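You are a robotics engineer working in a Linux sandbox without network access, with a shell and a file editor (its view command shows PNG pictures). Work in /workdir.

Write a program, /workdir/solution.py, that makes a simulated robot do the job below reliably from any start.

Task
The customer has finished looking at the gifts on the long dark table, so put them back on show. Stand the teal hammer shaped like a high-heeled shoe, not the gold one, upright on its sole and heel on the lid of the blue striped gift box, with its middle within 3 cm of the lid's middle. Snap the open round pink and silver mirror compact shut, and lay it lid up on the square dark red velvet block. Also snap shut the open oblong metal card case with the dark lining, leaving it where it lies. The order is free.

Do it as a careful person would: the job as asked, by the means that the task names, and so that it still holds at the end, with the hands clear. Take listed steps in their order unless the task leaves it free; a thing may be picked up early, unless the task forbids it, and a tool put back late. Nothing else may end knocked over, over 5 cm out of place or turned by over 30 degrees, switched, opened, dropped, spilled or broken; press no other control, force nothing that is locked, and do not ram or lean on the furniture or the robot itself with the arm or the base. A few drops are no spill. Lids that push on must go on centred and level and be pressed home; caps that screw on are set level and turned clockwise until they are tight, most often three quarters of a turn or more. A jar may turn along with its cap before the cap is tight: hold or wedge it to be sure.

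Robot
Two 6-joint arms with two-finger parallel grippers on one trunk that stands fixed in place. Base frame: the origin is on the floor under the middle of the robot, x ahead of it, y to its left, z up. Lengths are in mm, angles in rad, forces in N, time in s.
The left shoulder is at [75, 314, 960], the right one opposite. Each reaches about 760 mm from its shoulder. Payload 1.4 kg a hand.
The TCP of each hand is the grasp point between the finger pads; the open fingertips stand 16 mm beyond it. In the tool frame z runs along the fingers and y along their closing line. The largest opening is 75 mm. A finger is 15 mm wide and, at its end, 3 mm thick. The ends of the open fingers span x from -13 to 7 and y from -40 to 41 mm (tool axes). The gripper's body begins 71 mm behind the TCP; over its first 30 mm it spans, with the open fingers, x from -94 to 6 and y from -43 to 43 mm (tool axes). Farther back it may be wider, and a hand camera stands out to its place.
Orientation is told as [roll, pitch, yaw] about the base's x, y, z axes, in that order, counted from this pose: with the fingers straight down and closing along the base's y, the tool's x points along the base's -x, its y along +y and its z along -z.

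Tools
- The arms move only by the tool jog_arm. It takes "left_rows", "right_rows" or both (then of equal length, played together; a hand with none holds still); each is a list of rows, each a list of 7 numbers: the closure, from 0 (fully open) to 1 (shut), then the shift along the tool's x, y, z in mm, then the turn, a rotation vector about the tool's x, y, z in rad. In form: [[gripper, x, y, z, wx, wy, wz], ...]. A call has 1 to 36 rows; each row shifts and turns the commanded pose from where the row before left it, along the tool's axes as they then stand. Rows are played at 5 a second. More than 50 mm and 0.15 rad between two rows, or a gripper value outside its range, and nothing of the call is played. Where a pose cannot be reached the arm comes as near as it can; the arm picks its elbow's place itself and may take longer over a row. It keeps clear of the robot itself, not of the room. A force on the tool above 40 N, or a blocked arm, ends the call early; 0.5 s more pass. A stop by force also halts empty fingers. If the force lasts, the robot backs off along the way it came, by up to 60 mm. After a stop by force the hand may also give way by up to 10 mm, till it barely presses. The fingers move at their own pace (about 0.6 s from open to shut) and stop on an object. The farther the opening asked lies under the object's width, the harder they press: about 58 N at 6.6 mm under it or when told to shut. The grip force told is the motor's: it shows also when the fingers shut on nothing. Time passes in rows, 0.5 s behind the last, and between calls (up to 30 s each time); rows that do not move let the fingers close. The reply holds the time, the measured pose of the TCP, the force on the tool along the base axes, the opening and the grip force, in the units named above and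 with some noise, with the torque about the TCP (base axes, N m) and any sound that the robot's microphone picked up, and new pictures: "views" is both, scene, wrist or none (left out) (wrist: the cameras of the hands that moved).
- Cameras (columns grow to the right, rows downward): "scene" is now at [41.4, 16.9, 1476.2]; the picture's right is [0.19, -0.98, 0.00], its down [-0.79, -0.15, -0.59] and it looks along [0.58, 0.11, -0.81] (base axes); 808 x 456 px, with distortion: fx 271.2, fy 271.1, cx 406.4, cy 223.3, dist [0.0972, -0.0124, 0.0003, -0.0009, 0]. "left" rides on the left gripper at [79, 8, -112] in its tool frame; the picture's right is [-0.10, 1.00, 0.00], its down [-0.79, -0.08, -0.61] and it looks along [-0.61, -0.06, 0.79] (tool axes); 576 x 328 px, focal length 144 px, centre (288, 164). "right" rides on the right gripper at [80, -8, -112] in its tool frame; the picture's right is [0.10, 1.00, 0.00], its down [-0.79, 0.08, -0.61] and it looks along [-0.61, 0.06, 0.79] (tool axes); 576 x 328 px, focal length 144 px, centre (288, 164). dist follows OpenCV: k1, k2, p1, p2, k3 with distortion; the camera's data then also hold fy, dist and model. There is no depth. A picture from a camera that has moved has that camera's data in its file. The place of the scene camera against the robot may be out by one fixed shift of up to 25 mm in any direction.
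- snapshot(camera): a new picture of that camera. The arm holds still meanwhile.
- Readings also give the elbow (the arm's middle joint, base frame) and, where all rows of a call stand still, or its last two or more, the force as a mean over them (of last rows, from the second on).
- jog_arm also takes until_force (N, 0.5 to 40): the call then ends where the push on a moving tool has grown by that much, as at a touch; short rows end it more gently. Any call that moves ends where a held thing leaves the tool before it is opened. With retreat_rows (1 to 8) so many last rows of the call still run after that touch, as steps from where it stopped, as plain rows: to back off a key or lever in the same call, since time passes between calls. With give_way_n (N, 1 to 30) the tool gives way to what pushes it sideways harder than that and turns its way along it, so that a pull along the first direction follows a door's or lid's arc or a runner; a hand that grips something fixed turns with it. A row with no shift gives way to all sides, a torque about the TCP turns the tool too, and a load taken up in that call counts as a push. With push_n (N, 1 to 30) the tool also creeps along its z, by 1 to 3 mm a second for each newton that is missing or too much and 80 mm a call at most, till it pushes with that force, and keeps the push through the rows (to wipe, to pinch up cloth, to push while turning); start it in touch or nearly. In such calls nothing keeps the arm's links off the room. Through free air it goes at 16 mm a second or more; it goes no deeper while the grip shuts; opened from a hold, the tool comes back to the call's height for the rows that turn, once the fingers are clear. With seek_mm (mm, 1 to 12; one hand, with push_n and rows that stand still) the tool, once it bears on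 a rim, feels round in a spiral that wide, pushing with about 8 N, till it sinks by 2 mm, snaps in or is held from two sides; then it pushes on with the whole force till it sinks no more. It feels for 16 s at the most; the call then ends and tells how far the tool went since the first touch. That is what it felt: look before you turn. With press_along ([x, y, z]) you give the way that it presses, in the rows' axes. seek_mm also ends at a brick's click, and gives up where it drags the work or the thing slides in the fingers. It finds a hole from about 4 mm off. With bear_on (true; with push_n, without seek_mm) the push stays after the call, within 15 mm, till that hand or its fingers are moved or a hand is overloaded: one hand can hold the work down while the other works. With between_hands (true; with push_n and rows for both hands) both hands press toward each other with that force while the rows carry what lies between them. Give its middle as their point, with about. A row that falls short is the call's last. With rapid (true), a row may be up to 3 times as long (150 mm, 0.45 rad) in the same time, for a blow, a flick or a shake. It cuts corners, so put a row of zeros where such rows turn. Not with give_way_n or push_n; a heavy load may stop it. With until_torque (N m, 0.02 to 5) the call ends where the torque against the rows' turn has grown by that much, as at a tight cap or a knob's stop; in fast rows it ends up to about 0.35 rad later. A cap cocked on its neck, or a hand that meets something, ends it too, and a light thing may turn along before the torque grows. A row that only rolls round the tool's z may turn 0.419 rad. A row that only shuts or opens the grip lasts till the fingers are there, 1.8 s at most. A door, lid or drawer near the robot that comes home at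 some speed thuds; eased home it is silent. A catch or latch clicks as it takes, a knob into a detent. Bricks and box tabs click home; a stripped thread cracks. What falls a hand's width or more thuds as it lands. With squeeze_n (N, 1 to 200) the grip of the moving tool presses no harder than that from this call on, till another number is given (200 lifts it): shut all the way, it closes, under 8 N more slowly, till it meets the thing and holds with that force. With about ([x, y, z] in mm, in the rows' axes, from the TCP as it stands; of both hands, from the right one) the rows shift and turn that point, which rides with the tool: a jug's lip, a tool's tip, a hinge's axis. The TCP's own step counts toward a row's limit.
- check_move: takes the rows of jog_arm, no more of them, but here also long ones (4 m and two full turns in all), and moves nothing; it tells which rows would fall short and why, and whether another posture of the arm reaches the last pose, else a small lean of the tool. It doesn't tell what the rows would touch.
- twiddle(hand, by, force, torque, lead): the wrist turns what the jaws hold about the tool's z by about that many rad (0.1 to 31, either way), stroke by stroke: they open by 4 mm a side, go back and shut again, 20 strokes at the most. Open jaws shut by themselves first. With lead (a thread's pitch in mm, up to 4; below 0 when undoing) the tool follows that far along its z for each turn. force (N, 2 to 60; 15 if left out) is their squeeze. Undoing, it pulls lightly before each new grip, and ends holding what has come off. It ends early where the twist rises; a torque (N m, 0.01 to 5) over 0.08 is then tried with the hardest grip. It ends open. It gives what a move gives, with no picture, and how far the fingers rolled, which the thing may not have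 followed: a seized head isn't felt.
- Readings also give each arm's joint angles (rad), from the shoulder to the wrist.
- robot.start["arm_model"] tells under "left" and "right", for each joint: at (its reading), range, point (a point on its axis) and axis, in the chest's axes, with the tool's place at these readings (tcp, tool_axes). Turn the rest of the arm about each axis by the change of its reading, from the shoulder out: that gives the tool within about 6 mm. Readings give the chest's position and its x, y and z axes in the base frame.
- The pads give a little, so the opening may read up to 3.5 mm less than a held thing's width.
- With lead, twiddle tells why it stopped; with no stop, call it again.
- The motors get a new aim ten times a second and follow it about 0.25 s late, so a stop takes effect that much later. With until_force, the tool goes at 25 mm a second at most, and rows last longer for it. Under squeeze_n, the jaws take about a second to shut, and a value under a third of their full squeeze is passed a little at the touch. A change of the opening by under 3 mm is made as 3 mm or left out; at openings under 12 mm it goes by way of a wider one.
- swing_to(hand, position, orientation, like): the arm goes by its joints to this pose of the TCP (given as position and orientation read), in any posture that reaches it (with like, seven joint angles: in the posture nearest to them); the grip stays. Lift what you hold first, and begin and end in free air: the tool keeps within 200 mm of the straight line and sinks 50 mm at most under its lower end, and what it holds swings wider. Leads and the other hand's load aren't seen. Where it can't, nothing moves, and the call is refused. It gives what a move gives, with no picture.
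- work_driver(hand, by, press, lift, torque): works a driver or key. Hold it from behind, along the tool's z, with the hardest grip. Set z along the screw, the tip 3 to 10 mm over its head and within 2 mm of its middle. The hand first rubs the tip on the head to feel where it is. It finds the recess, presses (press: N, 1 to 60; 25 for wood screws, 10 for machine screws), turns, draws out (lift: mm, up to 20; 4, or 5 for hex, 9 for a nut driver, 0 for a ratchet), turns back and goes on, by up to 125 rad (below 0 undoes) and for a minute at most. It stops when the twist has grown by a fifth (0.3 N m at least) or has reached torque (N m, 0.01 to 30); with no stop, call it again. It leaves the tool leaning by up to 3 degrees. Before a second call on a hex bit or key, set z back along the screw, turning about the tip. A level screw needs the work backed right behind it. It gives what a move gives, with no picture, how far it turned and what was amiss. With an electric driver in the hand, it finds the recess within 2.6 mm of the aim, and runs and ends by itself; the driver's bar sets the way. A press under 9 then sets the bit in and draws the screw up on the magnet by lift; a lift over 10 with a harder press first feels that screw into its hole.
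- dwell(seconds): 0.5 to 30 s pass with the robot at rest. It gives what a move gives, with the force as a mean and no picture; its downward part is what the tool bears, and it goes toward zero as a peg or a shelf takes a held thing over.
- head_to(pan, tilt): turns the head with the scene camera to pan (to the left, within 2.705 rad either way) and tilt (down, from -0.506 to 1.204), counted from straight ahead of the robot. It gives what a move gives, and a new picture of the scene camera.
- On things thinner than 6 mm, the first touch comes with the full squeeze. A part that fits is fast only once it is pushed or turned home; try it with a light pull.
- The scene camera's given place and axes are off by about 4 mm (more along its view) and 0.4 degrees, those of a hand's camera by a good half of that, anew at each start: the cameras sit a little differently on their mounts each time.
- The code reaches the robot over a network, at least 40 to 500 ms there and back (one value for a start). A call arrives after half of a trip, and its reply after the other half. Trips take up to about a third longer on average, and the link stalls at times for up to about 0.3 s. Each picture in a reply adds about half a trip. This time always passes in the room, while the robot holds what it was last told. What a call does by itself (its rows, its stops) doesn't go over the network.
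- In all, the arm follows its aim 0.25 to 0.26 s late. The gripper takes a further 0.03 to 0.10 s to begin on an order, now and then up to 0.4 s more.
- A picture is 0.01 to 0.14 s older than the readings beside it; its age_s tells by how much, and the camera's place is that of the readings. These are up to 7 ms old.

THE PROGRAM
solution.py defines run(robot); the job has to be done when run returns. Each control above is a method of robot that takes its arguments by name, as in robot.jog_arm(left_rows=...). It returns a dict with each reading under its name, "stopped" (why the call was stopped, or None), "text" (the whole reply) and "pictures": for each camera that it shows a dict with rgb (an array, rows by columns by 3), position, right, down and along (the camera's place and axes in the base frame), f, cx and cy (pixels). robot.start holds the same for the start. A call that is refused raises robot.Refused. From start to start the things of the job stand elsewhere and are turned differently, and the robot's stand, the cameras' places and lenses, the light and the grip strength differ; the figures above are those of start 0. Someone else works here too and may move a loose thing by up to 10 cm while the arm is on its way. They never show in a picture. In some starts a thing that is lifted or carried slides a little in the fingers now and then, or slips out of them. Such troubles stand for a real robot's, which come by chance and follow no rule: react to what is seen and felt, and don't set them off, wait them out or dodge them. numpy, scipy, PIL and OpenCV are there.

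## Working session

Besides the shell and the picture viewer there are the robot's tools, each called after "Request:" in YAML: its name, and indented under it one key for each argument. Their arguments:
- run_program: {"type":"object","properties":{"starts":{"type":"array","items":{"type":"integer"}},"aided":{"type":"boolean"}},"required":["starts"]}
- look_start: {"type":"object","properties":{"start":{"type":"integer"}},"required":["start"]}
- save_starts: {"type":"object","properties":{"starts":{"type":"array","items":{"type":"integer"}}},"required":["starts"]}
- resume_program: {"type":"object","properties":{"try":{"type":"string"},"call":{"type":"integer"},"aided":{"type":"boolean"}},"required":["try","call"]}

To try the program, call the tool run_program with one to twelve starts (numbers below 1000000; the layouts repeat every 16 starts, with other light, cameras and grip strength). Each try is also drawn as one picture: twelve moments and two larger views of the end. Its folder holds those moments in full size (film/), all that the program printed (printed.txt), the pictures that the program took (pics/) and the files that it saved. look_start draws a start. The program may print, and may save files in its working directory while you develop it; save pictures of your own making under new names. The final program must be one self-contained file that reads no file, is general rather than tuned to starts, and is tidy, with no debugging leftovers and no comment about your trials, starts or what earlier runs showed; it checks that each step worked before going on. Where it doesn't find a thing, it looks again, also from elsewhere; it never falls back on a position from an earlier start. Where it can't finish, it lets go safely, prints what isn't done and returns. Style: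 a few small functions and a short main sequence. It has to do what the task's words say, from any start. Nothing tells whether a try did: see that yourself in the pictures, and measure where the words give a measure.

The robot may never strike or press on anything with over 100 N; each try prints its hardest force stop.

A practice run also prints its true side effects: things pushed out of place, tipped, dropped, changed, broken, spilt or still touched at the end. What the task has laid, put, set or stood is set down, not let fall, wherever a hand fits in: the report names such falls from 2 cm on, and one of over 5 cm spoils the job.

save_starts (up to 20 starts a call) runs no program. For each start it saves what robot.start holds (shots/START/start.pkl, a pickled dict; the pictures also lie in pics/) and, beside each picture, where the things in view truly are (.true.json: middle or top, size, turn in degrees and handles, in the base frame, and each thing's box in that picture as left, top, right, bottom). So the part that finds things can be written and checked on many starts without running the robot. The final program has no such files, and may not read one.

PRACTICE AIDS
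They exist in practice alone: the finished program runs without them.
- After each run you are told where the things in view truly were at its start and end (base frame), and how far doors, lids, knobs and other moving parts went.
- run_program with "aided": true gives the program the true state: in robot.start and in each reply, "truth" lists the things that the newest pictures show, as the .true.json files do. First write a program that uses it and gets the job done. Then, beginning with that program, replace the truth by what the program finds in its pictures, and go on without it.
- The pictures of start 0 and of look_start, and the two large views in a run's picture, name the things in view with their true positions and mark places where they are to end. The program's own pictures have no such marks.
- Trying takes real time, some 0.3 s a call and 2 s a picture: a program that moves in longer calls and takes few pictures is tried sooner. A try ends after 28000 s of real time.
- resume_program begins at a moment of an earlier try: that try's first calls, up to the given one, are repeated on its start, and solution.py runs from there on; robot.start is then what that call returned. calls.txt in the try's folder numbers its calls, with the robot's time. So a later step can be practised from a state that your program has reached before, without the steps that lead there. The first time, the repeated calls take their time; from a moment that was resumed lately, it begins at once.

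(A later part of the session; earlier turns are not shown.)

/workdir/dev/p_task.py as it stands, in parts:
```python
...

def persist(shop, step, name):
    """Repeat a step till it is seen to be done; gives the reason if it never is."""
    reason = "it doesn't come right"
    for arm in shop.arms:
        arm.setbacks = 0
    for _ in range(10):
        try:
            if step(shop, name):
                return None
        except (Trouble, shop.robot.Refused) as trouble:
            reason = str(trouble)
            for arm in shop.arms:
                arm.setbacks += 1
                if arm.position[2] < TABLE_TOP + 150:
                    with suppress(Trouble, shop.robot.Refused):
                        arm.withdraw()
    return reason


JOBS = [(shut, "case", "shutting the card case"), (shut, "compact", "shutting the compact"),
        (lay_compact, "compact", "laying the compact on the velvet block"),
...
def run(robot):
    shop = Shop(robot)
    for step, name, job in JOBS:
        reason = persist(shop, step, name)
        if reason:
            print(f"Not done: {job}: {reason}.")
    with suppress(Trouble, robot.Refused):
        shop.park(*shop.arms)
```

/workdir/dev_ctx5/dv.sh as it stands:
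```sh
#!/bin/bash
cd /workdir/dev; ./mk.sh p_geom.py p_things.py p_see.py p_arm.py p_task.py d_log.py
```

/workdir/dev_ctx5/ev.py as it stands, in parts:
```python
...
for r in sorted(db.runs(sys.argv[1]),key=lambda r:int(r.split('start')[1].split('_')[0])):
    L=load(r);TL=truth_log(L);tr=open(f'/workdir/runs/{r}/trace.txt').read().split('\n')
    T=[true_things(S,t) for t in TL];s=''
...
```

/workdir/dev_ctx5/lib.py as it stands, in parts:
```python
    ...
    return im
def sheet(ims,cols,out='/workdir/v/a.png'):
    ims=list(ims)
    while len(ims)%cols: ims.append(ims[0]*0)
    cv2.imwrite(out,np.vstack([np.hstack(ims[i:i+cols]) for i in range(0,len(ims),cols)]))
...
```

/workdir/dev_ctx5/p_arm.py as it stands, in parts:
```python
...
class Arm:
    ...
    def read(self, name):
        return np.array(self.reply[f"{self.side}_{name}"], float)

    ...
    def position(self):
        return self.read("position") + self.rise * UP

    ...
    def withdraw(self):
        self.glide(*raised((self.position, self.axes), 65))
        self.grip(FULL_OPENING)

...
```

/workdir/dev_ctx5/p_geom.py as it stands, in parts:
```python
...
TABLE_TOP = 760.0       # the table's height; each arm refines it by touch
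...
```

```bash
cd /workdir/runs; for d in 018_*; do echo "$d printed=$(wc -c < $d/printed.txt) calls=$(wc -l < $d/calls.txt)"; done; ls 018_start100; cat 018_start100/printed.txt; sed -n 1,12p 018_start100/calls.txt | cut -c1-200
```

```text
018_start100 printed=0 calls=207
018_start101 printed=0 calls=175
018_start102 printed=0 calls=169
018_start103 printed=0 calls=170
018_start104 printed=0 calls=188
018_start105 printed=0 calls=170
018_start106 printed=0 calls=179
018_start107 printed=0 calls=195
018_start108 printed=0 calls=187
018_start109 printed=0 calls=175
018_start110 printed=0 calls=174
018_start111 printed=0 calls=175
calls.txt
film
film.png
pics
printed.txt
solution.py
1 6.2 s jog_arm
2 7.4 s jog_arm
3 15.3 s jog_arm
4 17.1 s jog_arm
5 18.2 s jog_arm
6 19.6 s head_to
7 44.6 s jog_arm
8 48.3 s jog_arm
9 49.6 s jog_arm
10 50.5 s jog_arm
11 57.9 s jog_arm
12 59.0 s jog_arm
```

View /workdir/runs/018_start100/film.png

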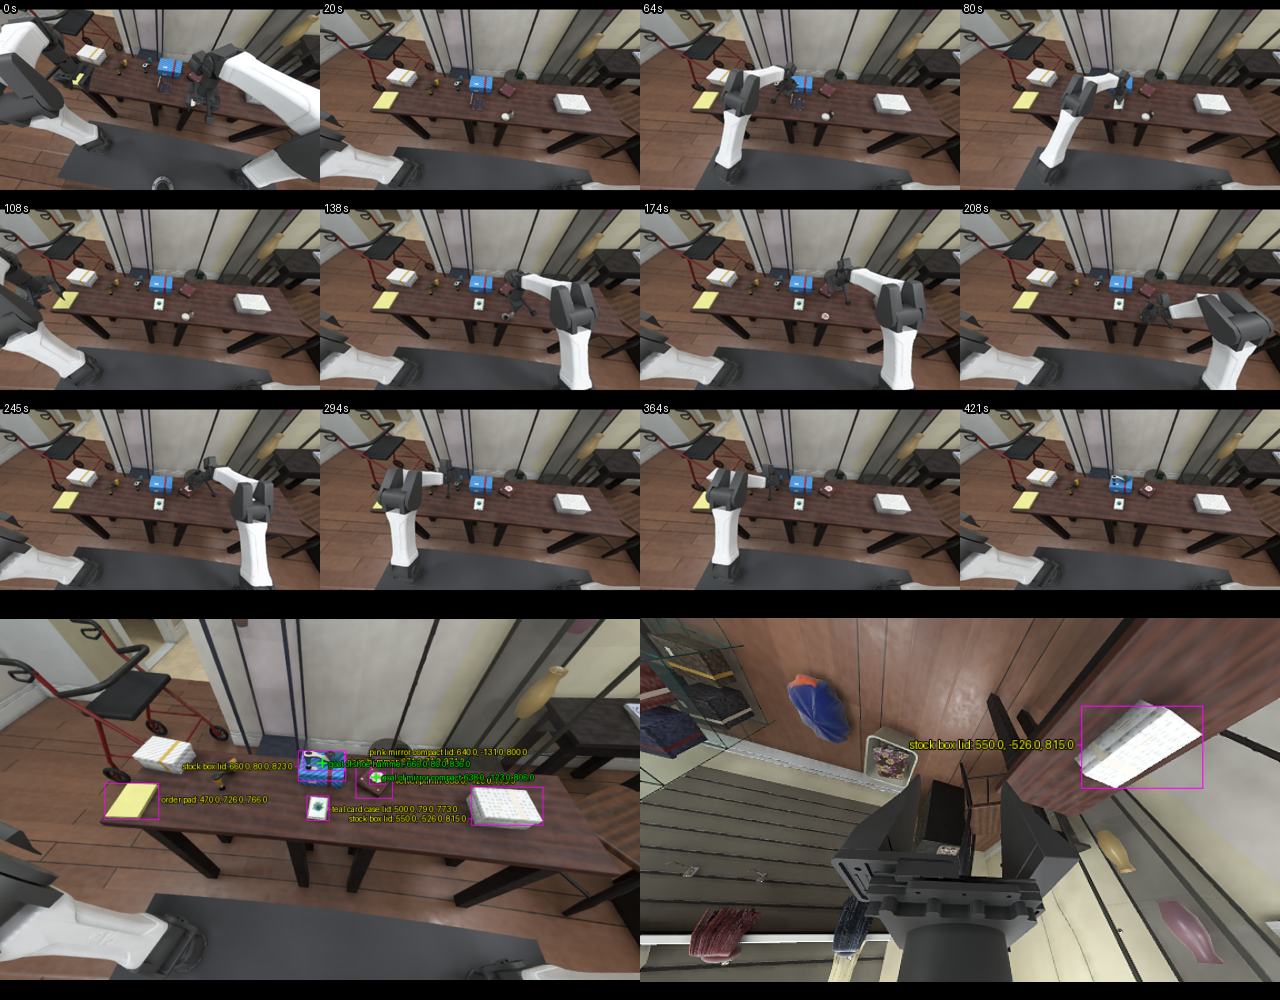

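```bash
cd /workdir/runs; for d in 018_*; do echo $d $(ls $d/pics/*.png | wc -l) $(ls $d/pics/*.png | sed 's/.*_\(.\).*\.png/\1/' | tr -d '\n'); done
cat > /workdir/dev/u1.py <<'E'
# u1.py pattern : last wrist picture of each arm for unaided runs
import sys,glob,cv2,numpy as np
T=[]
for d in sorted(glob.glob('/workdir/runs/'+sys.argv[1])):
    row=[]
    for s in('left','right'):
        p=sorted(glob.glob(d+f'/pics/*_{s}.png'))[-1];im=cv2.imread(p)[20:220,188:388].copy()
        cv2.putText(im,d.split('start')[1]+s[0],(2,12),0,0.45,(0,255,255),1);row.append(im)
    T.append(np.hstack(row))
while len(T)%3:T.append(T[0]*0)
cv2.imwrite('/workdir/v/a.png',np.vstack([np.hstack(T[i:i+3]) for i in range(0,len(T),3)]))
E
python3 /workdir/dev/u1.py '018_*'
```

```text
018_start100 29 lrssllllrrrrrrrrrrlllllllllll
018_start101 26 lrssllllrrrrrrrrrrllllllll
018_start102 25 lrssllllrrrrrrrrrrlllllll
018_start103 25 lrssllllllllrrrrrrlllllll
018_start104 28 lrssllllrrrrrrrrrlllllllllll
018_start105 25 lrssllllrrrrrrrrrrlllllll
018_start106 27 lrssllllrrrrrrrrrrlllllllll
018_start107 29 lrssllllrrrrrrrrrrlllllllllll
018_start108 29 lrssllllrrrrrrrrrrrrrrlllllll
018_start109 25 lrssllllrrrrrrrrrrlllllll
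018_start110 25 lrssllllrrrrrrrrrrlllllll
018_start111 28 lrssllllllllllllllllllllllll
```

View /workdir/v/a.png

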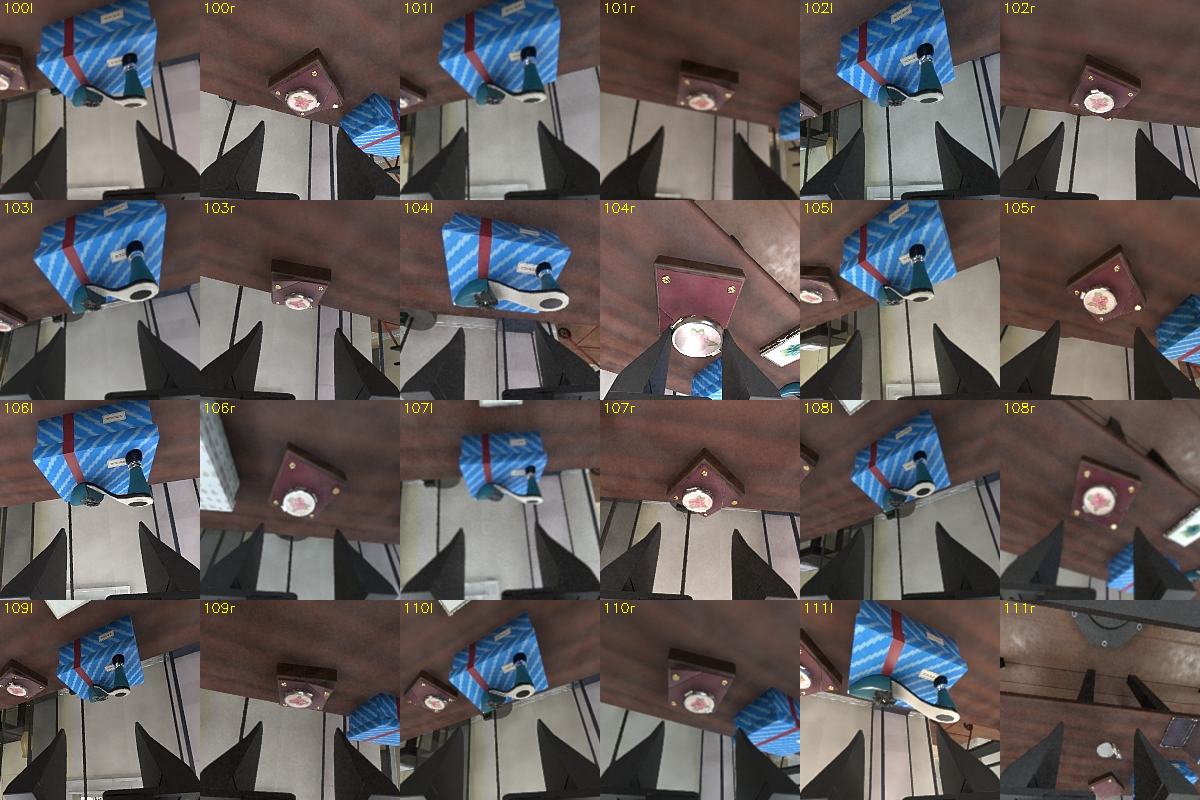

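```bash
cat > /workdir/dev/u2.py <<'E'
# u2.py run:from:to ... : picture sequences
import sys,glob,cv2,numpy as np,os
rows=[]
for a in sys.argv[1:]:
    r,f,t=a.split(':');d=glob.glob(f'/workdir/runs/{r}')[0]
    P=sorted(glob.glob(d+'/pics/*.png'))[int(f):int(t) if t else None];row=[]
    for p in P:
        im=cv2.resize(cv2.imread(p)[0:260,138:438],(150,130),interpolation=cv2.INTER_AREA)
        cv2.putText(im,d.split('start')[1]+' '+os.path.basename(p)[:5],(2,12),0,0.4,(0,255,255),1);row.append(im)
    while len(row)%9:row.append(row[0]*0)
    rows+=[np.hstack(row[i:i+9]) for i in range(0,len(row),9)]
cv2.imwrite('/workdir/v/a.png',np.vstack(rows))
E
cd /workdir/dev; python3 u2.py 018_start100:19:28 018_start104:19:28 018_start107:19:28 018_start106:18:27 018_start101:18:27 018_start108:13:22 018_start111:19:28
```

```text
(no output)
```

View /workdir/v/a.png

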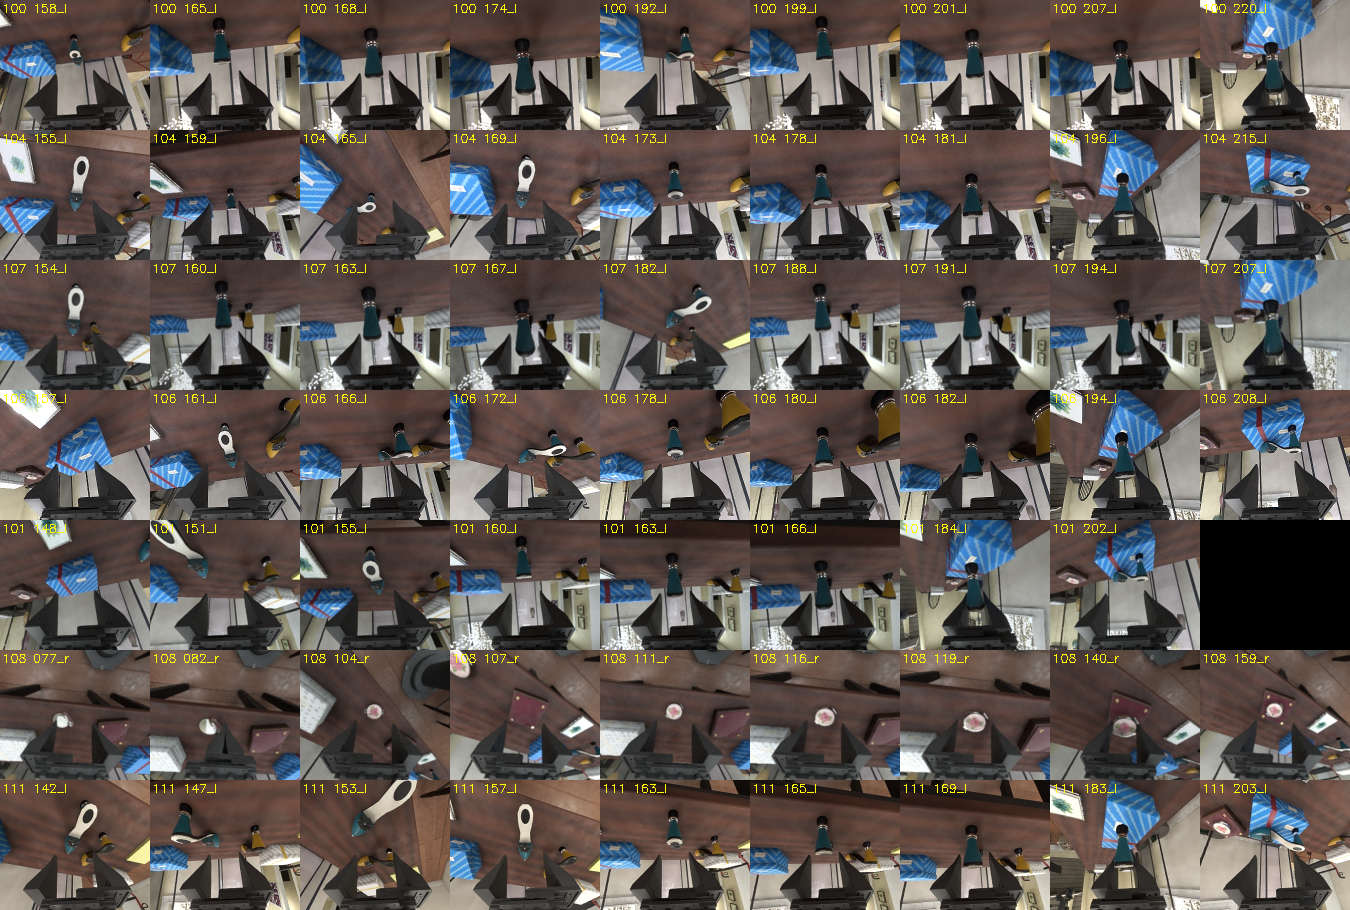

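```bash
cd /workdir/runs; ls 018_start100/pics | sed -n 1,4p; cat 018_start100/pics/174_left.json | tr -d ' \n' | cut -c1-600; echo; sed -n 146,170p 018_start100/calls.txt | tr '\n' ';'; echo; sed -n 138,160p 018_start107/calls.txt | tr '\n' ';'; echo; ls 018_start100/film; ls 018_start107/film; cd /workdir/dev; python3 u2.py 018_start108:8:17
```

```text
000_left.json
000_left.png
000_right.json
000_right.png
{"position":[511.2,262.2,817.3],"right":[0.037,0.9971,0.0663],"down":[-0.073,-0.0635,0.9953],"along":[0.9966,-0.0416,0.0704],"f":144.2,"cx":288.0,"cy":164.0,"age_s":0.049}

146 309.2 s jog_arm;147 310.7 s jog_arm;148 311.8 s jog_arm;149 312.9 s jog_arm;150 314.1 s jog_arm;151 315.2 s jog_arm;152 316.5 s jog_arm;153 317.8 s jog_arm;154 319.1 s jog_arm;155 320.9 s jog_arm;156 323.0 s jog_arm;157 324.5 s jog_arm;158 326.7 s jog_arm;159 327.8 s jog_arm;160 331.2 s jog_arm;161 332.4 s jog_arm;162 333.3 s jog_arm;163 338.0 s jog_arm;164 341.9 s jog_arm;165 343.0 s jog_arm;166 344.2 s jog_arm;167 345.3 s jog_arm;168 346.2 s jog_arm;169 348.1 s jog_arm;170 349.0 s jog_arm;
138 322.6 s jog_arm;139 323.6 s jog_arm;140 325.1 s jog_arm;141 326.4 s jog_arm;142 327.6 s jog_arm;143 329.4 s jog_arm;144 330.9 s jog_arm;145 332.3 s jog_arm;146 333.5 s jog_arm;147 334.8 s jog_arm;148 336.8 s jog_arm;149 339.0 s jog_arm;150 340.6 s jog_arm;151 347.6 s jog_arm;152 348.8 s jog_arm;153 349.8 s jog_arm;154 361.6 s jog_arm;155 369.3 s jog_arm;156 370.5 s jog_arm;157 371.8 s jog_arm;158 372.8 s jog_arm;159 374.6 s jog_arm;160 375.8 s jog_arm;
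00_0s.png
01_20s.png
02_64s.png
03_80s.png
04_108s.png
05_138s.png
06_174s.png
07_208s.png
08_245s.png
09_294s.png
10_364s.png
11_421s.png
00_0s.png
01_22s.png
02_60s.png
03_84s.png
04_111s.png
05_141s.png
06_168s.png
07_206s.png
08_249s.png
09_321s.png
10_381s.png
11_447s.png
```

View /workdir/v/a.png

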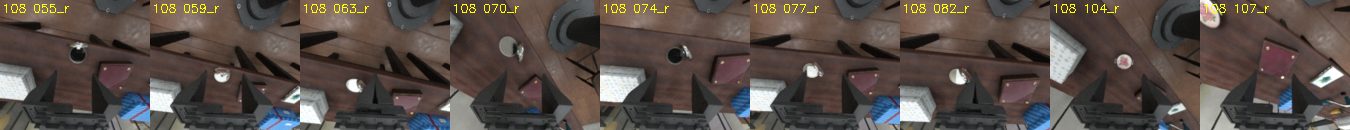

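```bash
cd /workdir/dev && cp ../solution.py /workdir/dev_ctx5/solution_018.py && python3 - <<'E'
s=open('p_task.py').read()
i=s.index("def persist(");j=s.index("JOBS = [")
s=s[:i]+'''def persist(shop, step, name):
    """Repeat a step till it is seen to be done, and tell whether it ever was."""
    for arm in shop.arms:
        arm.setbacks = 0
    for _ in range(10):
        try:
            if step(shop, name):
                return True
        except (Trouble, shop.robot.Refused) as trouble:
            print(f"Setback with the {name}: {trouble}.")
            for arm in shop.arms:
                arm.setbacks += 1
                if arm.position[2] < TABLE_TOP + 150:
                    with suppress(Trouble, shop.robot.Refused):
                        arm.withdraw()
    return False


'''+s[j:]
old='''        reason = persist(shop, step, name)
        if reason:
            print(f"Not done: {job}: {reason}.")
'''
new='''        if not persist(shop, step, name):
            print(f"Not done: {job}.")
'''
assert old in s
open('p_task.py','w').write(s.replace(old,new))
E
./mk.sh p_geom.py p_things.py p_see.py p_arm.py p_task.py; tail -32 ../solution.py
```

```text
1082 ../solution.py


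def persist(shop, step, name):
    """Repeat a step till it is seen to be done, and tell whether it ever was."""
    for arm in shop.arms:
        arm.setbacks = 0
    for _ in range(10):
        try:
            if step(shop, name):
                return True
        except (Trouble, shop.robot.Refused) as trouble:
            print(f"Setback with the {name}: {trouble}.")
            for arm in shop.arms:
                arm.setbacks += 1
                if arm.position[2] < TABLE_TOP + 150:
                    with suppress(Trouble, shop.robot.Refused):
                        arm.withdraw()
    return False


JOBS = [(shut, "case", "shutting the card case"), (shut, "compact", "shutting the compact"),
        (lay_compact, "compact", "laying the compact on the velvet block"),
        (stand_hammer, "hammer", "standing the hammer on the gift box")]


def run(robot):
    shop = Shop(robot)
    for step, name, job in JOBS:
        if not persist(shop, step, name):
            print(f"Not done: {job}.")
    with suppress(Trouble, robot.Refused):
        shop.park(*shop.arms)
```

Request:
run_program:
  starts: [112,113,114,115,212,213,214,215,216,217,218,219]
  aided: false

```text
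start 112: the program ran to its end; ended at 353 s after 180 calls; force stops 0; side effects: none; picture: runs/019_start112/film.png
truly, at the start (base frame, mm): shoe hammer middle [522.0, 503.0, 798.0], turned 0.0 degrees; stock box lid middle [540.0, 202.0, 823.0], turned -90.0 degrees; pink mirror compact lid middle [453.0, -72.0, 793.0], turned to 100.1 degrees (shut 0.0, open 115.0); mirror compact middle [442.0, -105.0, 763.0], turned -19.0 degrees; velvet plinth middle [601.0, -16.0, 775.0], turned -152.0 degrees; teal card case lid middle [380.0, 245.0, 803.0], turned to 100.0 degrees (shut 0.0, open 115.0); card case middle [380.0, 202.0, 765.0], turned -90.0 degrees; stock box middle [540.0, 202.0, 794.0], turned -90.0 degrees; velvet corner middle [589.0, -58.0, 791.0], turned to 14.0 degrees (shut 0.0, open 26.0); shoe hammer middle [505.0, 572.0, 798.0], turned 0.0 degrees
truly, at the end (base frame, mm): shoe hammer middle [544.0, 195.0, 871.0], turned -66.0 degrees; stock box lid middle [541.0, 202.0, 823.0], turned -90.0 degrees; pink mirror compact lid middle [605.0, 49.0, 800.0], turned to -0.0 degrees (shut 0.0, open 115.0); mirror compact middle [605.0, 49.0, 793.0], turned -8.0 degrees; velvet plinth middle [601.0, 40.0, 775.0], turned -151.0 degrees; teal card case lid middle [380.0, 202.0, 773.0], turned to -0.0 degrees (shut 0.0, open 115.0); shoe hammer middle [505.0, 572.0, 798.0], turned 0.0 degrees; order pad middle [420.0, 726.0, 766.0], turned -86.0 degrees; stock box lid middle [500.0, -526.0, 815.0], turned -89.0 degrees; stock box middle [500.0, -526.0, 790.0], turned -89.0 degrees
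truly, parts that move: pink mirror compact lid turns from 0 (shut) to 115 (open) degrees: 100.1 at the start, -0 to 100.1 on the way, -0 at the end; teal card case lid turns from 0 (shut) to 115 (open) degrees: 100 at the start, -0 to 100 on the way, -0 at the end; velvet corner turns from 0 (shut) to 26 (open) degrees: 14 at the start, 14 to 14 on the way, 14 at the end; brass tack slides from 0 (shut) to 9 (open) mm: 0 at the start, 0 to 0 on the way, 0 at the end

start 113: the program ran to its end; ended at 411 s after 183 calls; force stops 0; side effects: none; picture: runs/019_start113/film.png
truly, at the start (base frame, mm): shoe hammer middle [414.0, 474.0, 798.0], turned 0.0 degrees; stock box lid middle [540.0, 183.0, 823.0], turned -90.0 degrees; pink mirror compact lid middle [438.0, -18.0, 793.0], turned to 100.1 degrees (shut 0.0, open 115.0); mirror compact middle [429.0, -52.0, 763.0], turned -14.0 degrees; velvet plinth middle [541.0, -115.0, 775.0], turned -160.0 degrees; teal card case lid middle [380.0, 226.0, 803.0], turned to 100.0 degrees (shut 0.0, open 115.0); card case middle [380.0, 183.0, 765.0], turned -90.0 degrees; velvet corner middle [523.0, -155.0, 791.0], turned to 14.0 degrees (shut 0.0, open 26.0); stock box middle [540.0, 183.0, 794.0], turned -90.0 degrees
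truly, at the end (base frame, mm): shoe hammer middle [547.0, 173.0, 871.0], turned -65.0 degrees; stock box lid middle [541.0, 183.0, 823.0], turned -90.0 degrees; pink mirror compact lid middle [545.0, -109.0, 800.0], turned to -0.0 degrees (shut 0.0, open 115.0); mirror compact middle [546.0, -108.0, 793.0], turned -27.0 degrees; velvet plinth middle [541.0, -115.0, 775.0], turned -160.0 degrees; teal card case lid middle [381.0, 182.0, 773.0], turned to -0.0 degrees (shut 0.0, open 115.0); order pad middle [420.0, 726.0, 766.0], turned -86.0 degrees; shoe hammer middle [505.0, 553.0, 798.0], turned 0.0 degrees; stock box lid middle [500.0, -526.0, 815.0], turned -89.0 degrees; stock box middle [500.0, -526.0, 790.0], turned -89.0 degrees
truly, parts that move: pink mirror compact lid turns from 0 (shut) to 115 (open) degrees: 100.1 at the start, -0 to 100.1 on the way, -0 at the end; teal card case lid turns from 0 (shut) to 115 (open) degrees: 100 at the start, -0 to 100 on the way, -0 at the end; velvet corner turns from 0 (shut) to 26 (open) degrees: 14 at the start, 13.9 to 14 on the way, 13.9 at the end; brass tack slides from 0 (shut) to 9 (open) mm: 0 at the start, 0 to 0 on the way, 0 at the end
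Setback with the hammer: the hammer isn't where it was.

start 114: the program ran to its end; ended at 429 s after 187 calls; force stops 0; side effects: none; picture: runs/019_start114/film.png
truly, at the start (base frame, mm): shoe hammer middle [572.0, 263.0, 798.0], turned 0.0 degrees; stock box lid middle [612.0, 80.0, 823.0], turned -90.0 degrees; pink mirror compact lid middle [396.0, -294.0, 793.0], turned to 100.1 degrees (shut 0.0, open 115.0); mirror compact middle [426.0, -276.0, 763.0], turned 120.0 degrees; velvet plinth middle [593.0, -186.0, 775.0], turned 154.0 degrees; teal card case lid middle [452.0, 123.0, 803.0], turned to 100.0 degrees (shut 0.0, open 115.0); velvet corner middle [552.0, -200.0, 791.0], turned to 14.0 degrees (shut 0.0, open 26.0); shoe hammer middle [577.0, 450.0, 798.0], turned 0.0 degrees; order pad middle [420.0, 726.0, 766.0], turned -86.0 degrees; stock box lid middle [500.0, -526.0, 815.0], turned -89.0 degrees; card case middle [452.0, 80.0, 765.0], turned -90.0 degrees; stock box middle [500.0, -526.0, 790.0], turned -89.0 degrees
truly, at the end (base frame, mm): shoe hammer middle [623.0, 72.0, 871.0], turned -46.0 degrees; stock box lid middle [612.0, 79.0, 823.0], turned -90.0 degrees; pink mirror compact lid middle [604.0, -178.0, 800.0], turned to -0.0 degrees (shut 0.0, open 115.0); velvet plinth middle [593.0, -186.0, 775.0], turned 154.0 degrees; teal card case lid middle [452.0, 80.0, 773.0], turned to -0.0 degrees (shut 0.0, open 115.0); order pad middle [420.0, 726.0, 766.0], turned -86.0 degrees; stock box lid middle [500.0, -526.0, 815.0], turned -89.0 degrees; stock box middle [500.0, -526.0, 790.0], turned -89.0 degrees
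truly, parts that move: pink mirror compact lid turns from 0 (shut) to 115 (open) degrees: 100.1 at the start, -0 to 100.1 on the way, -0 at the end; teal card case lid turns from 0 (shut) to 115 (open) degrees: 100 at the start, -0 to 100 on the way, -0 at the end; velvet corner turns from 0 (shut) to 26 (open) degrees: 14 at the start, 14 to 14 on the way, 14 at the end; brass tack slides from 0 (shut) to 9 (open) mm: 0 at the start, 0 to 0 on the way, 0 at the end
Setback with the hammer: it is out of reach.
Setback with the hammer: the hammer can't be made out.

start 115: the program ran to its end; ended at 389 s after 173 calls; force stops 0; side effects: none; picture: runs/019_start115/film.png
truly, at the start (base frame, mm): shoe hammer middle [686.0, 121.0, 798.0], turned 0.0 degrees; stock box lid middle [640.0, -66.0, 823.0], turned -90.0 degrees; pink mirror compact lid middle [546.0, -389.0, 793.0], turned to 100.1 degrees (shut 0.0, open 115.0); mirror compact middle [513.0, -378.0, 763.0], turned -107.0 degrees; velvet plinth middle [714.0, -361.0, 775.0], turned 146.0 degrees; teal card case lid middle [480.0, -23.0, 803.0], turned to 100.0 degrees (shut 0.0, open 115.0); shoe hammer middle [605.0, 304.0, 798.0], turned 0.0 degrees; stock box lid middle [600.0, -526.0, 815.0], turned -89.0 degrees; card case middle [480.0, -66.0, 765.0], turned -90.0 degrees; stock box middle [600.0, -526.0, 790.0], turned -89.0 degrees; velvet corner middle [671.0, -369.0, 791.0], turned to 14.0 degrees (shut 0.0, open 26.0)
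truly, at the end (base frame, mm): shoe hammer middle [650.0, -73.0, 871.0], turned -55.0 degrees; stock box lid middle [640.0, -66.0, 823.0], turned -90.0 degrees; pink mirror compact lid middle [720.0, -355.0, 800.0], turned to -0.0 degrees (shut 0.0, open 115.0); velvet plinth middle [714.0, -361.0, 775.0], turned 146.0 degrees; teal card case lid middle [480.0, -67.0, 773.0], turned to -0.0 degrees (shut 0.0, open 115.0)
truly, parts that move: pink mirror compact lid turns from 0 (shut) to 115 (open) degrees: 100.1 at the start, -0 to 100.1 on the way, -0 at the end; teal card case lid turns from 0 (shut) to 115 (open) degrees: 100 at the start, -0 to 100 on the way, -0 at the end; velvet corner turns from 0 (shut) to 26 (open) degrees: 14 at the start, 13.9 to 14 on the way, 13.9 at the end; brass tack slides from 0 (shut) to 9 (open) mm: 0 at the start, 0 to 0 on the way, 0 at the end

start 212: the program ran to its end; ended at 365 s after 168 calls; force stops 0; side effects: none; picture: runs/019_start212/film.png
truly, at the start (base frame, mm): shoe hammer middle [688.0, 261.0, 798.0], turned 0.0 degrees; stock box lid middle [660.0, 80.0, 823.0], turned -90.0 degrees; pink mirror compact lid middle [431.0, -142.0, 793.0], turned to 100.1 degrees (shut 0.0, open 115.0); mirror compact middle [421.0, -109.0, 763.0], turned -163.0 degrees; velvet plinth middle [639.0, -123.0, 775.0], turned 58.0 degrees; teal card case lid middle [500.0, 123.0, 803.0], turned to 100.0 degrees (shut 0.0, open 115.0); shoe hammer middle [625.0, 450.0, 798.0], turned 0.0 degrees; card case middle [500.0, 80.0, 765.0], turned -90.0 degrees; order pad middle [470.0, 726.0, 766.0], turned -86.0 degrees; velvet corner middle [630.0, -81.0, 791.0], turned to 14.0 degrees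 (shut 0.0, open 26.0)
truly, at the end (base frame, mm): shoe hammer middle [669.0, 76.0, 871.0], turned -56.0 degrees; stock box lid middle [660.0, 80.0, 823.0], turned -90.0 degrees; pink mirror compact lid middle [643.0, -138.0, 800.0], turned to -0.0 degrees (shut 0.0, open 115.0); mirror compact middle [643.0, -138.0, 793.0], turned -175.0 degrees; velvet plinth middle [639.0, -123.0, 775.0], turned 58.0 degrees; teal card case lid middle [500.0, 79.0, 773.0], turned to -0.0 degrees (shut 0.0, open 115.0); order pad middle [470.0, 726.0, 766.0], turned -86.0 degrees; stock box lid middle [550.0, -526.0, 815.0], turned -89.0 degrees
truly, parts that move: pink mirror compact lid turns from 0 (shut) to 115 (open) degrees: 100.1 at the start, -0 to 100.1 on the way, -0 at the end; teal card case lid turns from 0 (shut) to 115 (open) degrees: 100 at the start, -0 to 100 on the way, -0 at the end; velvet corner turns from 0 (shut) to 26 (open) degrees: 14 at the start, 13.9 to 14 on the way, 13.9 at the end

start 213: the program ran to its end; ended at 331 s after 173 calls; force stops 0; side effects: none; picture: runs/019_start213/film.png
truly, at the start (base frame, mm): shoe hammer middle [586.0, 410.0, 798.0], turned 0.0 degrees; stock box lid middle [640.0, 162.0, 823.0], turned -90.0 degrees; pink mirror compact lid middle [490.0, -166.0, 793.0], turned to 100.1 degrees (shut 0.0, open 115.0); mirror compact middle [485.0, -201.0, 763.0], turned -9.0 degrees; velvet plinth middle [670.0, -131.0, 775.0], turned 95.0 degrees; teal card case lid middle [480.0, 205.0, 803.0], turned to 100.0 degrees (shut 0.0, open 115.0); shoe hammer middle [605.0, 532.0, 798.0], turned 0.0 degrees; card case middle [480.0, 162.0, 765.0], turned -90.0 degrees; velvet corner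 middle [637.0, -103.0, 791.0], turned to 14.0 degrees (shut 0.0, open 26.0); order pad middle [520.0, 726.0, 766.0], turned -86.0 degrees
truly, at the end (base frame, mm): shoe hammer middle [651.0, 155.0, 871.0], turned -56.0 degrees; stock box lid middle [640.0, 162.0, 823.0], turned -90.0 degrees; pink mirror compact lid middle [680.0, -133.0, 800.0], turned to -0.0 degrees (shut 0.0, open 115.0); mirror compact middle [680.0, -133.0, 793.0], turned -32.0 degrees; velvet plinth middle [670.0, -131.0, 775.0], turned 95.0 degrees; teal card case lid middle [480.0, 161.0, 773.0], turned to -0.0 degrees (shut 0.0, open 115.0)
truly, parts that move: pink mirror compact lid turns from 0 (shut) to 115 (open) degrees: 100.1 at the start, -0 to 100.1 on the way, -0 at the end; teal card case lid turns from 0 (shut) to 115 (open) degrees: 100 at the start, -0 to 100 on the way, -0 at the end; velvet corner turns from 0 (shut) to 26 (open) degrees: 14 at the start, 14 to 14 on the way, 14 at the end; brass tack slides from 0 (shut) to 9 (open) mm: 0 at the start, 0 to 0 on the way, 0 at the end

start 214: the program ran to its end; ended at 343 s after 167 calls; force stops 0; side effects: none; picture: runs/019_start214/film.png
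truly, at the start (base frame, mm): shoe hammer middle [457.0, 230.0, 798.0], turned 0.0 degrees; stock box lid middle [627.0, 80.0, 823.0], turned -90.0 degrees; pink mirror compact lid middle [552.0, -77.0, 793.0], turned to 100.1 degrees (shut 0.0, open 115.0); mirror compact middle [527.0, -101.0, 763.0], turned -46.0 degrees; velvet plinth middle [648.0, -266.0, 775.0], turned -18.0 degrees; teal card case lid middle [467.0, 123.0, 803.0], turned to 100.0 degrees (shut 0.0, open 115.0); shoe hammer middle [592.0, 450.0, 798.0], turned 0.0 degrees; card case middle [467.0, 80.0, 765.0], turned -90.0 degrees; order pad middle [470.0, 726.0, 766.0], turned -86.0 degrees
truly, at the end (base frame, mm): shoe hammer middle [641.0, 76.0, 871.0], turned -56.0 degrees; stock box lid middle [627.0, 80.0, 823.0], turned -90.0 degrees; pink mirror compact lid middle [646.0, -271.0, 800.0], turned to -0.0 degrees (shut 0.0, open 115.0); mirror compact middle [647.0, -271.0, 793.0], turned -65.0 degrees; velvet plinth middle [648.0, -266.0, 775.0], turned -18.0 degrees; teal card case lid middle [467.0, 79.0, 773.0], turned to -0.0 degrees (shut 0.0, open 115.0); order pad middle [470.0, 726.0, 766.0], turned -86.0 degrees; stock box lid middle [550.0, -526.0, 815.0], turned -89.0 degrees
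truly, parts that move: pink mirror compact lid turns from 0 (shut) to 115 (open) degrees: 100.1 at the start, -0 to 100.1 on the way, -0 at the end; teal card case lid turns from 0 (shut) to 115 (open) degrees: 100 at the start, -0 to 100 on the way, -0 at the end; velvet corner turns from 0 (shut) to 26 (open) degrees: 14 at the start, 14 to 14 on the way, 14 at the end; brass tack slides from 0 (shut) to 9 (open) mm: 0 at the start, 0 to 0 on the way, 0 at the end

start 215: the program ran to its end; ended at 406 s after 177 calls; force stops 0; side effects: none; picture: runs/019_start215/film.png
truly, at the start (base frame, mm): shoe hammer middle [594.0, 478.0, 798.0], turned 0.0 degrees; stock box lid middle [590.0, 202.0, 823.0], turned -90.0 degrees; pink mirror compact lid middle [465.0, -21.0, 793.0], turned to 100.1 degrees (shut 0.0, open 115.0); mirror compact middle [434.0, -4.0, 763.0], turned -119.0 degrees; velvet plinth middle [684.0, -126.0, 775.0], turned -169.0 degrees; teal card case lid middle [430.0, 245.0, 803.0], turned to 100.0 degrees (shut 0.0, open 115.0); shoe hammer middle [555.0, 572.0, 798.0], turned 0.0 degrees; card case middle [430.0, 202.0, 765.0], turned -90.0 degrees; order pad middle [470.0, 776.0, 766.0], turned -86.0 degrees
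truly, at the end (base frame, mm): shoe hammer middle [598.0, 197.0, 871.0], turned -54.0 degrees; stock box lid middle [591.0, 202.0, 823.0], turned -90.0 degrees; pink mirror compact lid middle [691.0, -117.0, 800.0], turned to -0.0 degrees (shut 0.0, open 115.0); velvet plinth middle [684.0, -126.0, 775.0], turned -169.0 degrees; teal card case lid middle [430.0, 201.0, 773.0], turned to -0.0 degrees (shut 0.0, open 115.0); shoe hammer middle [555.0, 572.0, 798.0], turned 0.0 degrees; order pad middle [470.0, 776.0, 766.0], turned -86.0 degrees
truly, parts that move: pink mirror compact lid turns from 0 (shut) to 115 (open) degrees: 100.1 at the start, -0 to 100.1 on the way, -0 at the end; teal card case lid turns from 0 (shut) to 115 (open) degrees: 100 at the start, -0 to 100 on the way, -0 at the end; velvet corner turns from 0 (shut) to 26 (open) degrees: 14 at the start, 14 to 14 on the way, 14 at the end; brass tack slides from 0 (shut) to 9 (open) mm: 0 at the start, 0 to 0 on the way, 0 at the end

start 216: the program ran to its end; ended at 384 s after 181 calls; force stops 0; side effects: none; picture: runs/019_start216/film.png
truly, at the start (base frame, mm): shoe hammer middle [435.0, 381.0, 798.0], turned 0.0 degrees; stock box lid middle [540.0, 220.0, 823.0], turned -90.0 degrees; pink mirror compact lid middle [443.0, -171.0, 793.0], turned to 100.1 degrees (shut 0.0, open 115.0); mirror compact middle [436.0, -137.0, 763.0], turned -168.0 degrees; velvet plinth middle [409.0, 28.0, 775.0], turned -63.0 degrees; teal card case lid middle [380.0, 263.0, 803.0], turned to 100.0 degrees (shut 0.0, open 115.0); card case middle [380.0, 220.0, 765.0], turned -90.0 degrees; velvet corner middle [450.0, 14.0, 791.0], turned to 14.0 degrees (shut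 0.0, open 26.0); stock box middle [540.0, 220.0, 794.0], turned -90.0 degrees
truly, at the end (base frame, mm): shoe hammer middle [546.0, 217.0, 871.0], turned -60.0 degrees; stock box lid middle [541.0, 220.0, 823.0], turned -90.0 degrees; pink mirror compact lid middle [403.0, 30.0, 800.0], turned to -0.0 degrees (shut 0.0, open 115.0); mirror compact middle [403.0, 30.0, 793.0], turned 141.0 degrees; velvet plinth middle [409.0, 28.0, 775.0], turned -63.0 degrees; teal card case lid middle [380.0, 219.0, 773.0], turned to -0.0 degrees (shut 0.0, open 115.0); shoe hammer middle [505.0, 590.0, 798.0], turned 0.0 degrees; order pad middle [420.0, 776.0, 766.0], turned -86.0 degrees; stock box lid middle [500.0, -476.0, 815.0], turned -89.0 degrees; stock box middle [500.0, -476.0, 790.0], turned -89.0 degrees
truly, parts that move: pink mirror compact lid turns from 0 (shut) to 115 (open) degrees: 100.1 at the start, -0 to 100.1 on the way, -0 at the end; teal card case lid turns from 0 (shut) to 115 (open) degrees: 100 at the start, -0 to 100 on the way, -0 at the end; velvet corner turns from 0 (shut) to 26 (open) degrees: 14 at the start, 14 to 14 on the way, 14 at the end; brass tack slides from 0 (shut) to 9 (open) mm: 0 at the start, 0 to 0 on the way, 0 at the end
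Setback with the compact: the compact isn't where it was.

start 217: the program ran to its end; ended at 338 s after 173 calls; force stops 0; side effects: none; picture: runs/019_start217/film.png
truly, at the start (base frame, mm): shoe hammer middle [497.0, 245.0, 798.0], turned 0.0 degrees; stock box lid middle [590.0, 47.0, 823.0], turned -90.0 degrees; pink mirror compact lid middle [433.0, -102.0, 793.0], turned to 100.1 degrees (shut 0.0, open 115.0); mirror compact middle [419.0, -134.0, 763.0], turned -24.0 degrees; velvet plinth middle [569.0, -179.0, 775.0], turned 51.0 degrees; teal card case lid middle [430.0, 90.0, 803.0], turned to 100.0 degrees (shut 0.0, open 115.0); shoe hammer middle [555.0, 417.0, 798.0], turned 0.0 degrees; velvet corner middle [565.0, -136.0, 791.0], turned to 14.0 degrees (shut 0.0, open 26.0); card case middle [430.0, 47.0, 765.0], turned -90.0 degrees; order pad middle [470.0, 776.0, 766.0], turned -86.0 degrees
truly, at the end (base frame, mm): shoe hammer middle [598.0, 38.0, 871.0], turned -60.0 degrees; stock box lid middle [590.0, 47.0, 823.0], turned -90.0 degrees; pink mirror compact lid middle [566.0, -190.0, 800.0], turned to -0.0 degrees (shut 0.0, open 115.0); mirror compact middle [566.0, -190.0, 793.0], turned -6.0 degrees; velvet plinth middle [569.0, -179.0, 775.0], turned 51.0 degrees; teal card case lid middle [430.0, 47.0, 773.0], turned to -0.0 degrees (shut 0.0, open 115.0)
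truly, parts that move: pink mirror compact lid turns from 0 (shut) to 115 (open) degrees: 100.1 at the start, -0 to 100.1 on the way, -0 at the end; teal card case lid turns from 0 (shut) to 115 (open) degrees: 100 at the start, -0 to 100 on the way, -0 at the end; velvet corner turns from 0 (shut) to 26 (open) degrees: 14 at the start, 13.9 to 14 on the way, 13.9 at the end

start 218: the program ran to its end; ended at 357 s after 167 calls; force stops 0; side effects: none; picture: runs/019_start218/film.png
truly, at the start (base frame, mm): shoe hammer middle [568.0, 239.0, 798.0], turned 0.0 degrees; stock box lid middle [590.0, 17.0, 823.0], turned -90.0 degrees; pink mirror compact lid middle [462.0, -101.0, 793.0], turned to 100.1 degrees (shut 0.0, open 115.0); mirror compact middle [495.0, -114.0, 763.0], turned 68.0 degrees; velvet plinth middle [590.0, -288.0, 775.0], turned 70.0 degrees; teal card case lid middle [430.0, 60.0, 803.0], turned to 100.0 degrees (shut 0.0, open 115.0); card case middle [430.0, 17.0, 765.0], turned -90.0 degrees; shoe hammer middle [555.0, 387.0, 798.0], turned 0.0 degrees; velvet corner middle [572.0, -249.0, 791.0], turned to 14.0 degrees (shut 0.0, open 26.0); stock box middle [590.0, 17.0, 794.0], turned -90.0 degrees
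truly, at the end (base frame, mm): shoe hammer middle [593.0, 14.0, 871.0], turned -57.0 degrees; stock box lid middle [590.0, 17.0, 823.0], turned -90.0 degrees; pink mirror compact lid middle [591.0, -297.0, 800.0], turned to -0.0 degrees (shut 0.0, open 115.0); mirror compact middle [591.0, -297.0, 793.0], turned 30.0 degrees; velvet plinth middle [590.0, -288.0, 775.0], turned 70.0 degrees; teal card case lid middle [431.0, 17.0, 773.0], turned to -0.0 degrees (shut 0.0, open 115.0); order pad middle [470.0, 776.0, 766.0], turned -86.0 degrees
truly, parts that move: pink mirror compact lid turns from 0 (shut) to 115 (open) degrees: 100.1 at the start, -0 to 100.1 on the way, -0 at the end; teal card case lid turns from 0 (shut) to 115 (open) degrees: 100 at the start, -0 to 100 on the way, -0 at the end; velvet corner turns from 0 (shut) to 26 (open) degrees: 14 at the start, 13.9 to 14 on the way, 13.9 at the end; brass tack slides from 0 (shut) to 9 (open) mm: 0 at the start, 0 to 0 on the way, 0 at the end

start 219: the program ran to its end; ended at 1123 s after 400 calls; force stops 0; side effects: none; picture: runs/019_start219/film.png
truly, at the start (base frame, mm): shoe hammer middle [541.0, 379.0, 798.0], turned 0.0 degrees; stock box lid middle [678.0, 80.0, 823.0], turned -90.0 degrees; pink mirror compact lid middle [618.0, -178.0, 793.0], turned to 100.1 degrees (shut 0.0, open 115.0); mirror compact middle [603.0, -146.0, 763.0], turned -155.0 degrees; velvet plinth middle [687.0, -290.0, 775.0], turned 52.0 degrees; teal card case lid middle [518.0, 123.0, 803.0], turned to 100.0 degrees (shut 0.0, open 115.0); shoe hammer middle [643.0, 450.0, 798.0], turned 0.0 degrees; card case middle [518.0, 80.0, 765.0], turned -90.0 degrees; order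 pad middle [470.0, 726.0, 766.0], turned -86.0 degrees; velvet corner middle [682.0, -247.0, 791.0], turned to 14.0 degrees (shut 0.0, open 26.0)
truly, at the end (base frame, mm): shoe hammer middle [682.0, 77.0, 871.0], turned -57.0 degrees; stock box lid middle [678.0, 80.0, 823.0], turned -90.0 degrees; pink mirror compact lid middle [602.0, -118.0, 788.0], turned to 43.5 degrees (shut 0.0, open 115.0); mirror compact middle [600.0, -109.0, 763.0], turned -165.0 degrees; velvet plinth middle [687.0, -290.0, 775.0], turned 52.0 degrees; teal card case lid middle [518.0, 79.0, 773.0], turned to -0.0 degrees (shut 0.0, open 115.0); order pad middle [470.0, 726.0, 766.0], turned -86.0 degrees; stock box lid middle [550.0, -526.0, 815.0], turned -89.0 degrees
truly, parts that move: pink mirror compact lid turns from 0 (shut) to 115 (open) degrees: 100.1 at the start, 43.5 to 100.1 on the way, 43.5 at the end; teal card case lid turns from 0 (shut) to 115 (open) degrees: 100 at the start, -0 to 100 on the way, -0 at the end; velvet corner turns from 0 (shut) to 26 (open) degrees: 14 at the start, 14 to 14 on the way, 14 at the end; brass tack slides from 0 (shut) to 9 (open) mm: 0 at the start, 0 to 0 on the way, 0 at the end
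Setback with the compact: the catch doesn't click.
Setback with the compact: the compact isn't where it was.
Setback with the compact: the compact isn't where it was.
Setback with the compact: the compact isn't where it was.
Setback with the compact: the compact isn't where it was.
Setback with the compact: it is out of reach.
Setback with the compact: the compact isn't where it was.
Setback with the compact: the compact isn't where it was.
Setback with the compact: the catch doesn't click.
Setback with the compact: the compact isn't where it was.
Not done: shutting the compact.
Setback with the compact: the block can't be made out.
Setback with the compact: the block can't be made out.
Setback with the compact: the block can't be made out.
Setback with the compact: the block can't be made out.
Setback with the compact: the block can't be made out.
Setback with the compact: the block can't be made out.
Setback with the compact: the block can't be made out.
Setback with the compact: the block can't be made out.
Setback with the compact: the block can't be made out.
Setback with the compact: the block can't be made out.
Not done: laying the compact on the velvet block.
```

```bash
cd /workdir/dev; ls ../runs/019_start219/pics/*.png | sed 's/.*\///; s/\.png//' | tr '\n' ' ' | cut -c1-1500; python3 u2.py 019_start219:8:71
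```

```text
000_left 000_right 000_scene 007_scene 012_left 016_left 023_left 046_left 056_right 060_right 064_right 090_right 094_right 097_right 103_right 107_right 113_right 117_right 122_right 127_right 134_right 139_right 143_right 148_right 153_right 158_right 162_right 166_right 169_right 172_right 197_right 200_right 205_right 209_right 212_right 219_right 225_scene 230_right 233_right 236_right 239_right 245_scene 248_right 253_right 256_right 259_right 265_scene 269_right 272_right 276_right 279_right 284_scene 287_right 290_right 293_right 299_right 303_scene 307_right 310_right 313_right 317_right 320_scene 323_right 326_right 329_right 333_right 336_scene 339_right 342_right 345_right 349_right 353_scene 357_right 360_right 363_right 369_right 373_scene 377_right 380_right 383_right 386_right 393_left 397_left 402_left 405_left 407_left 423_left 440_left 
```

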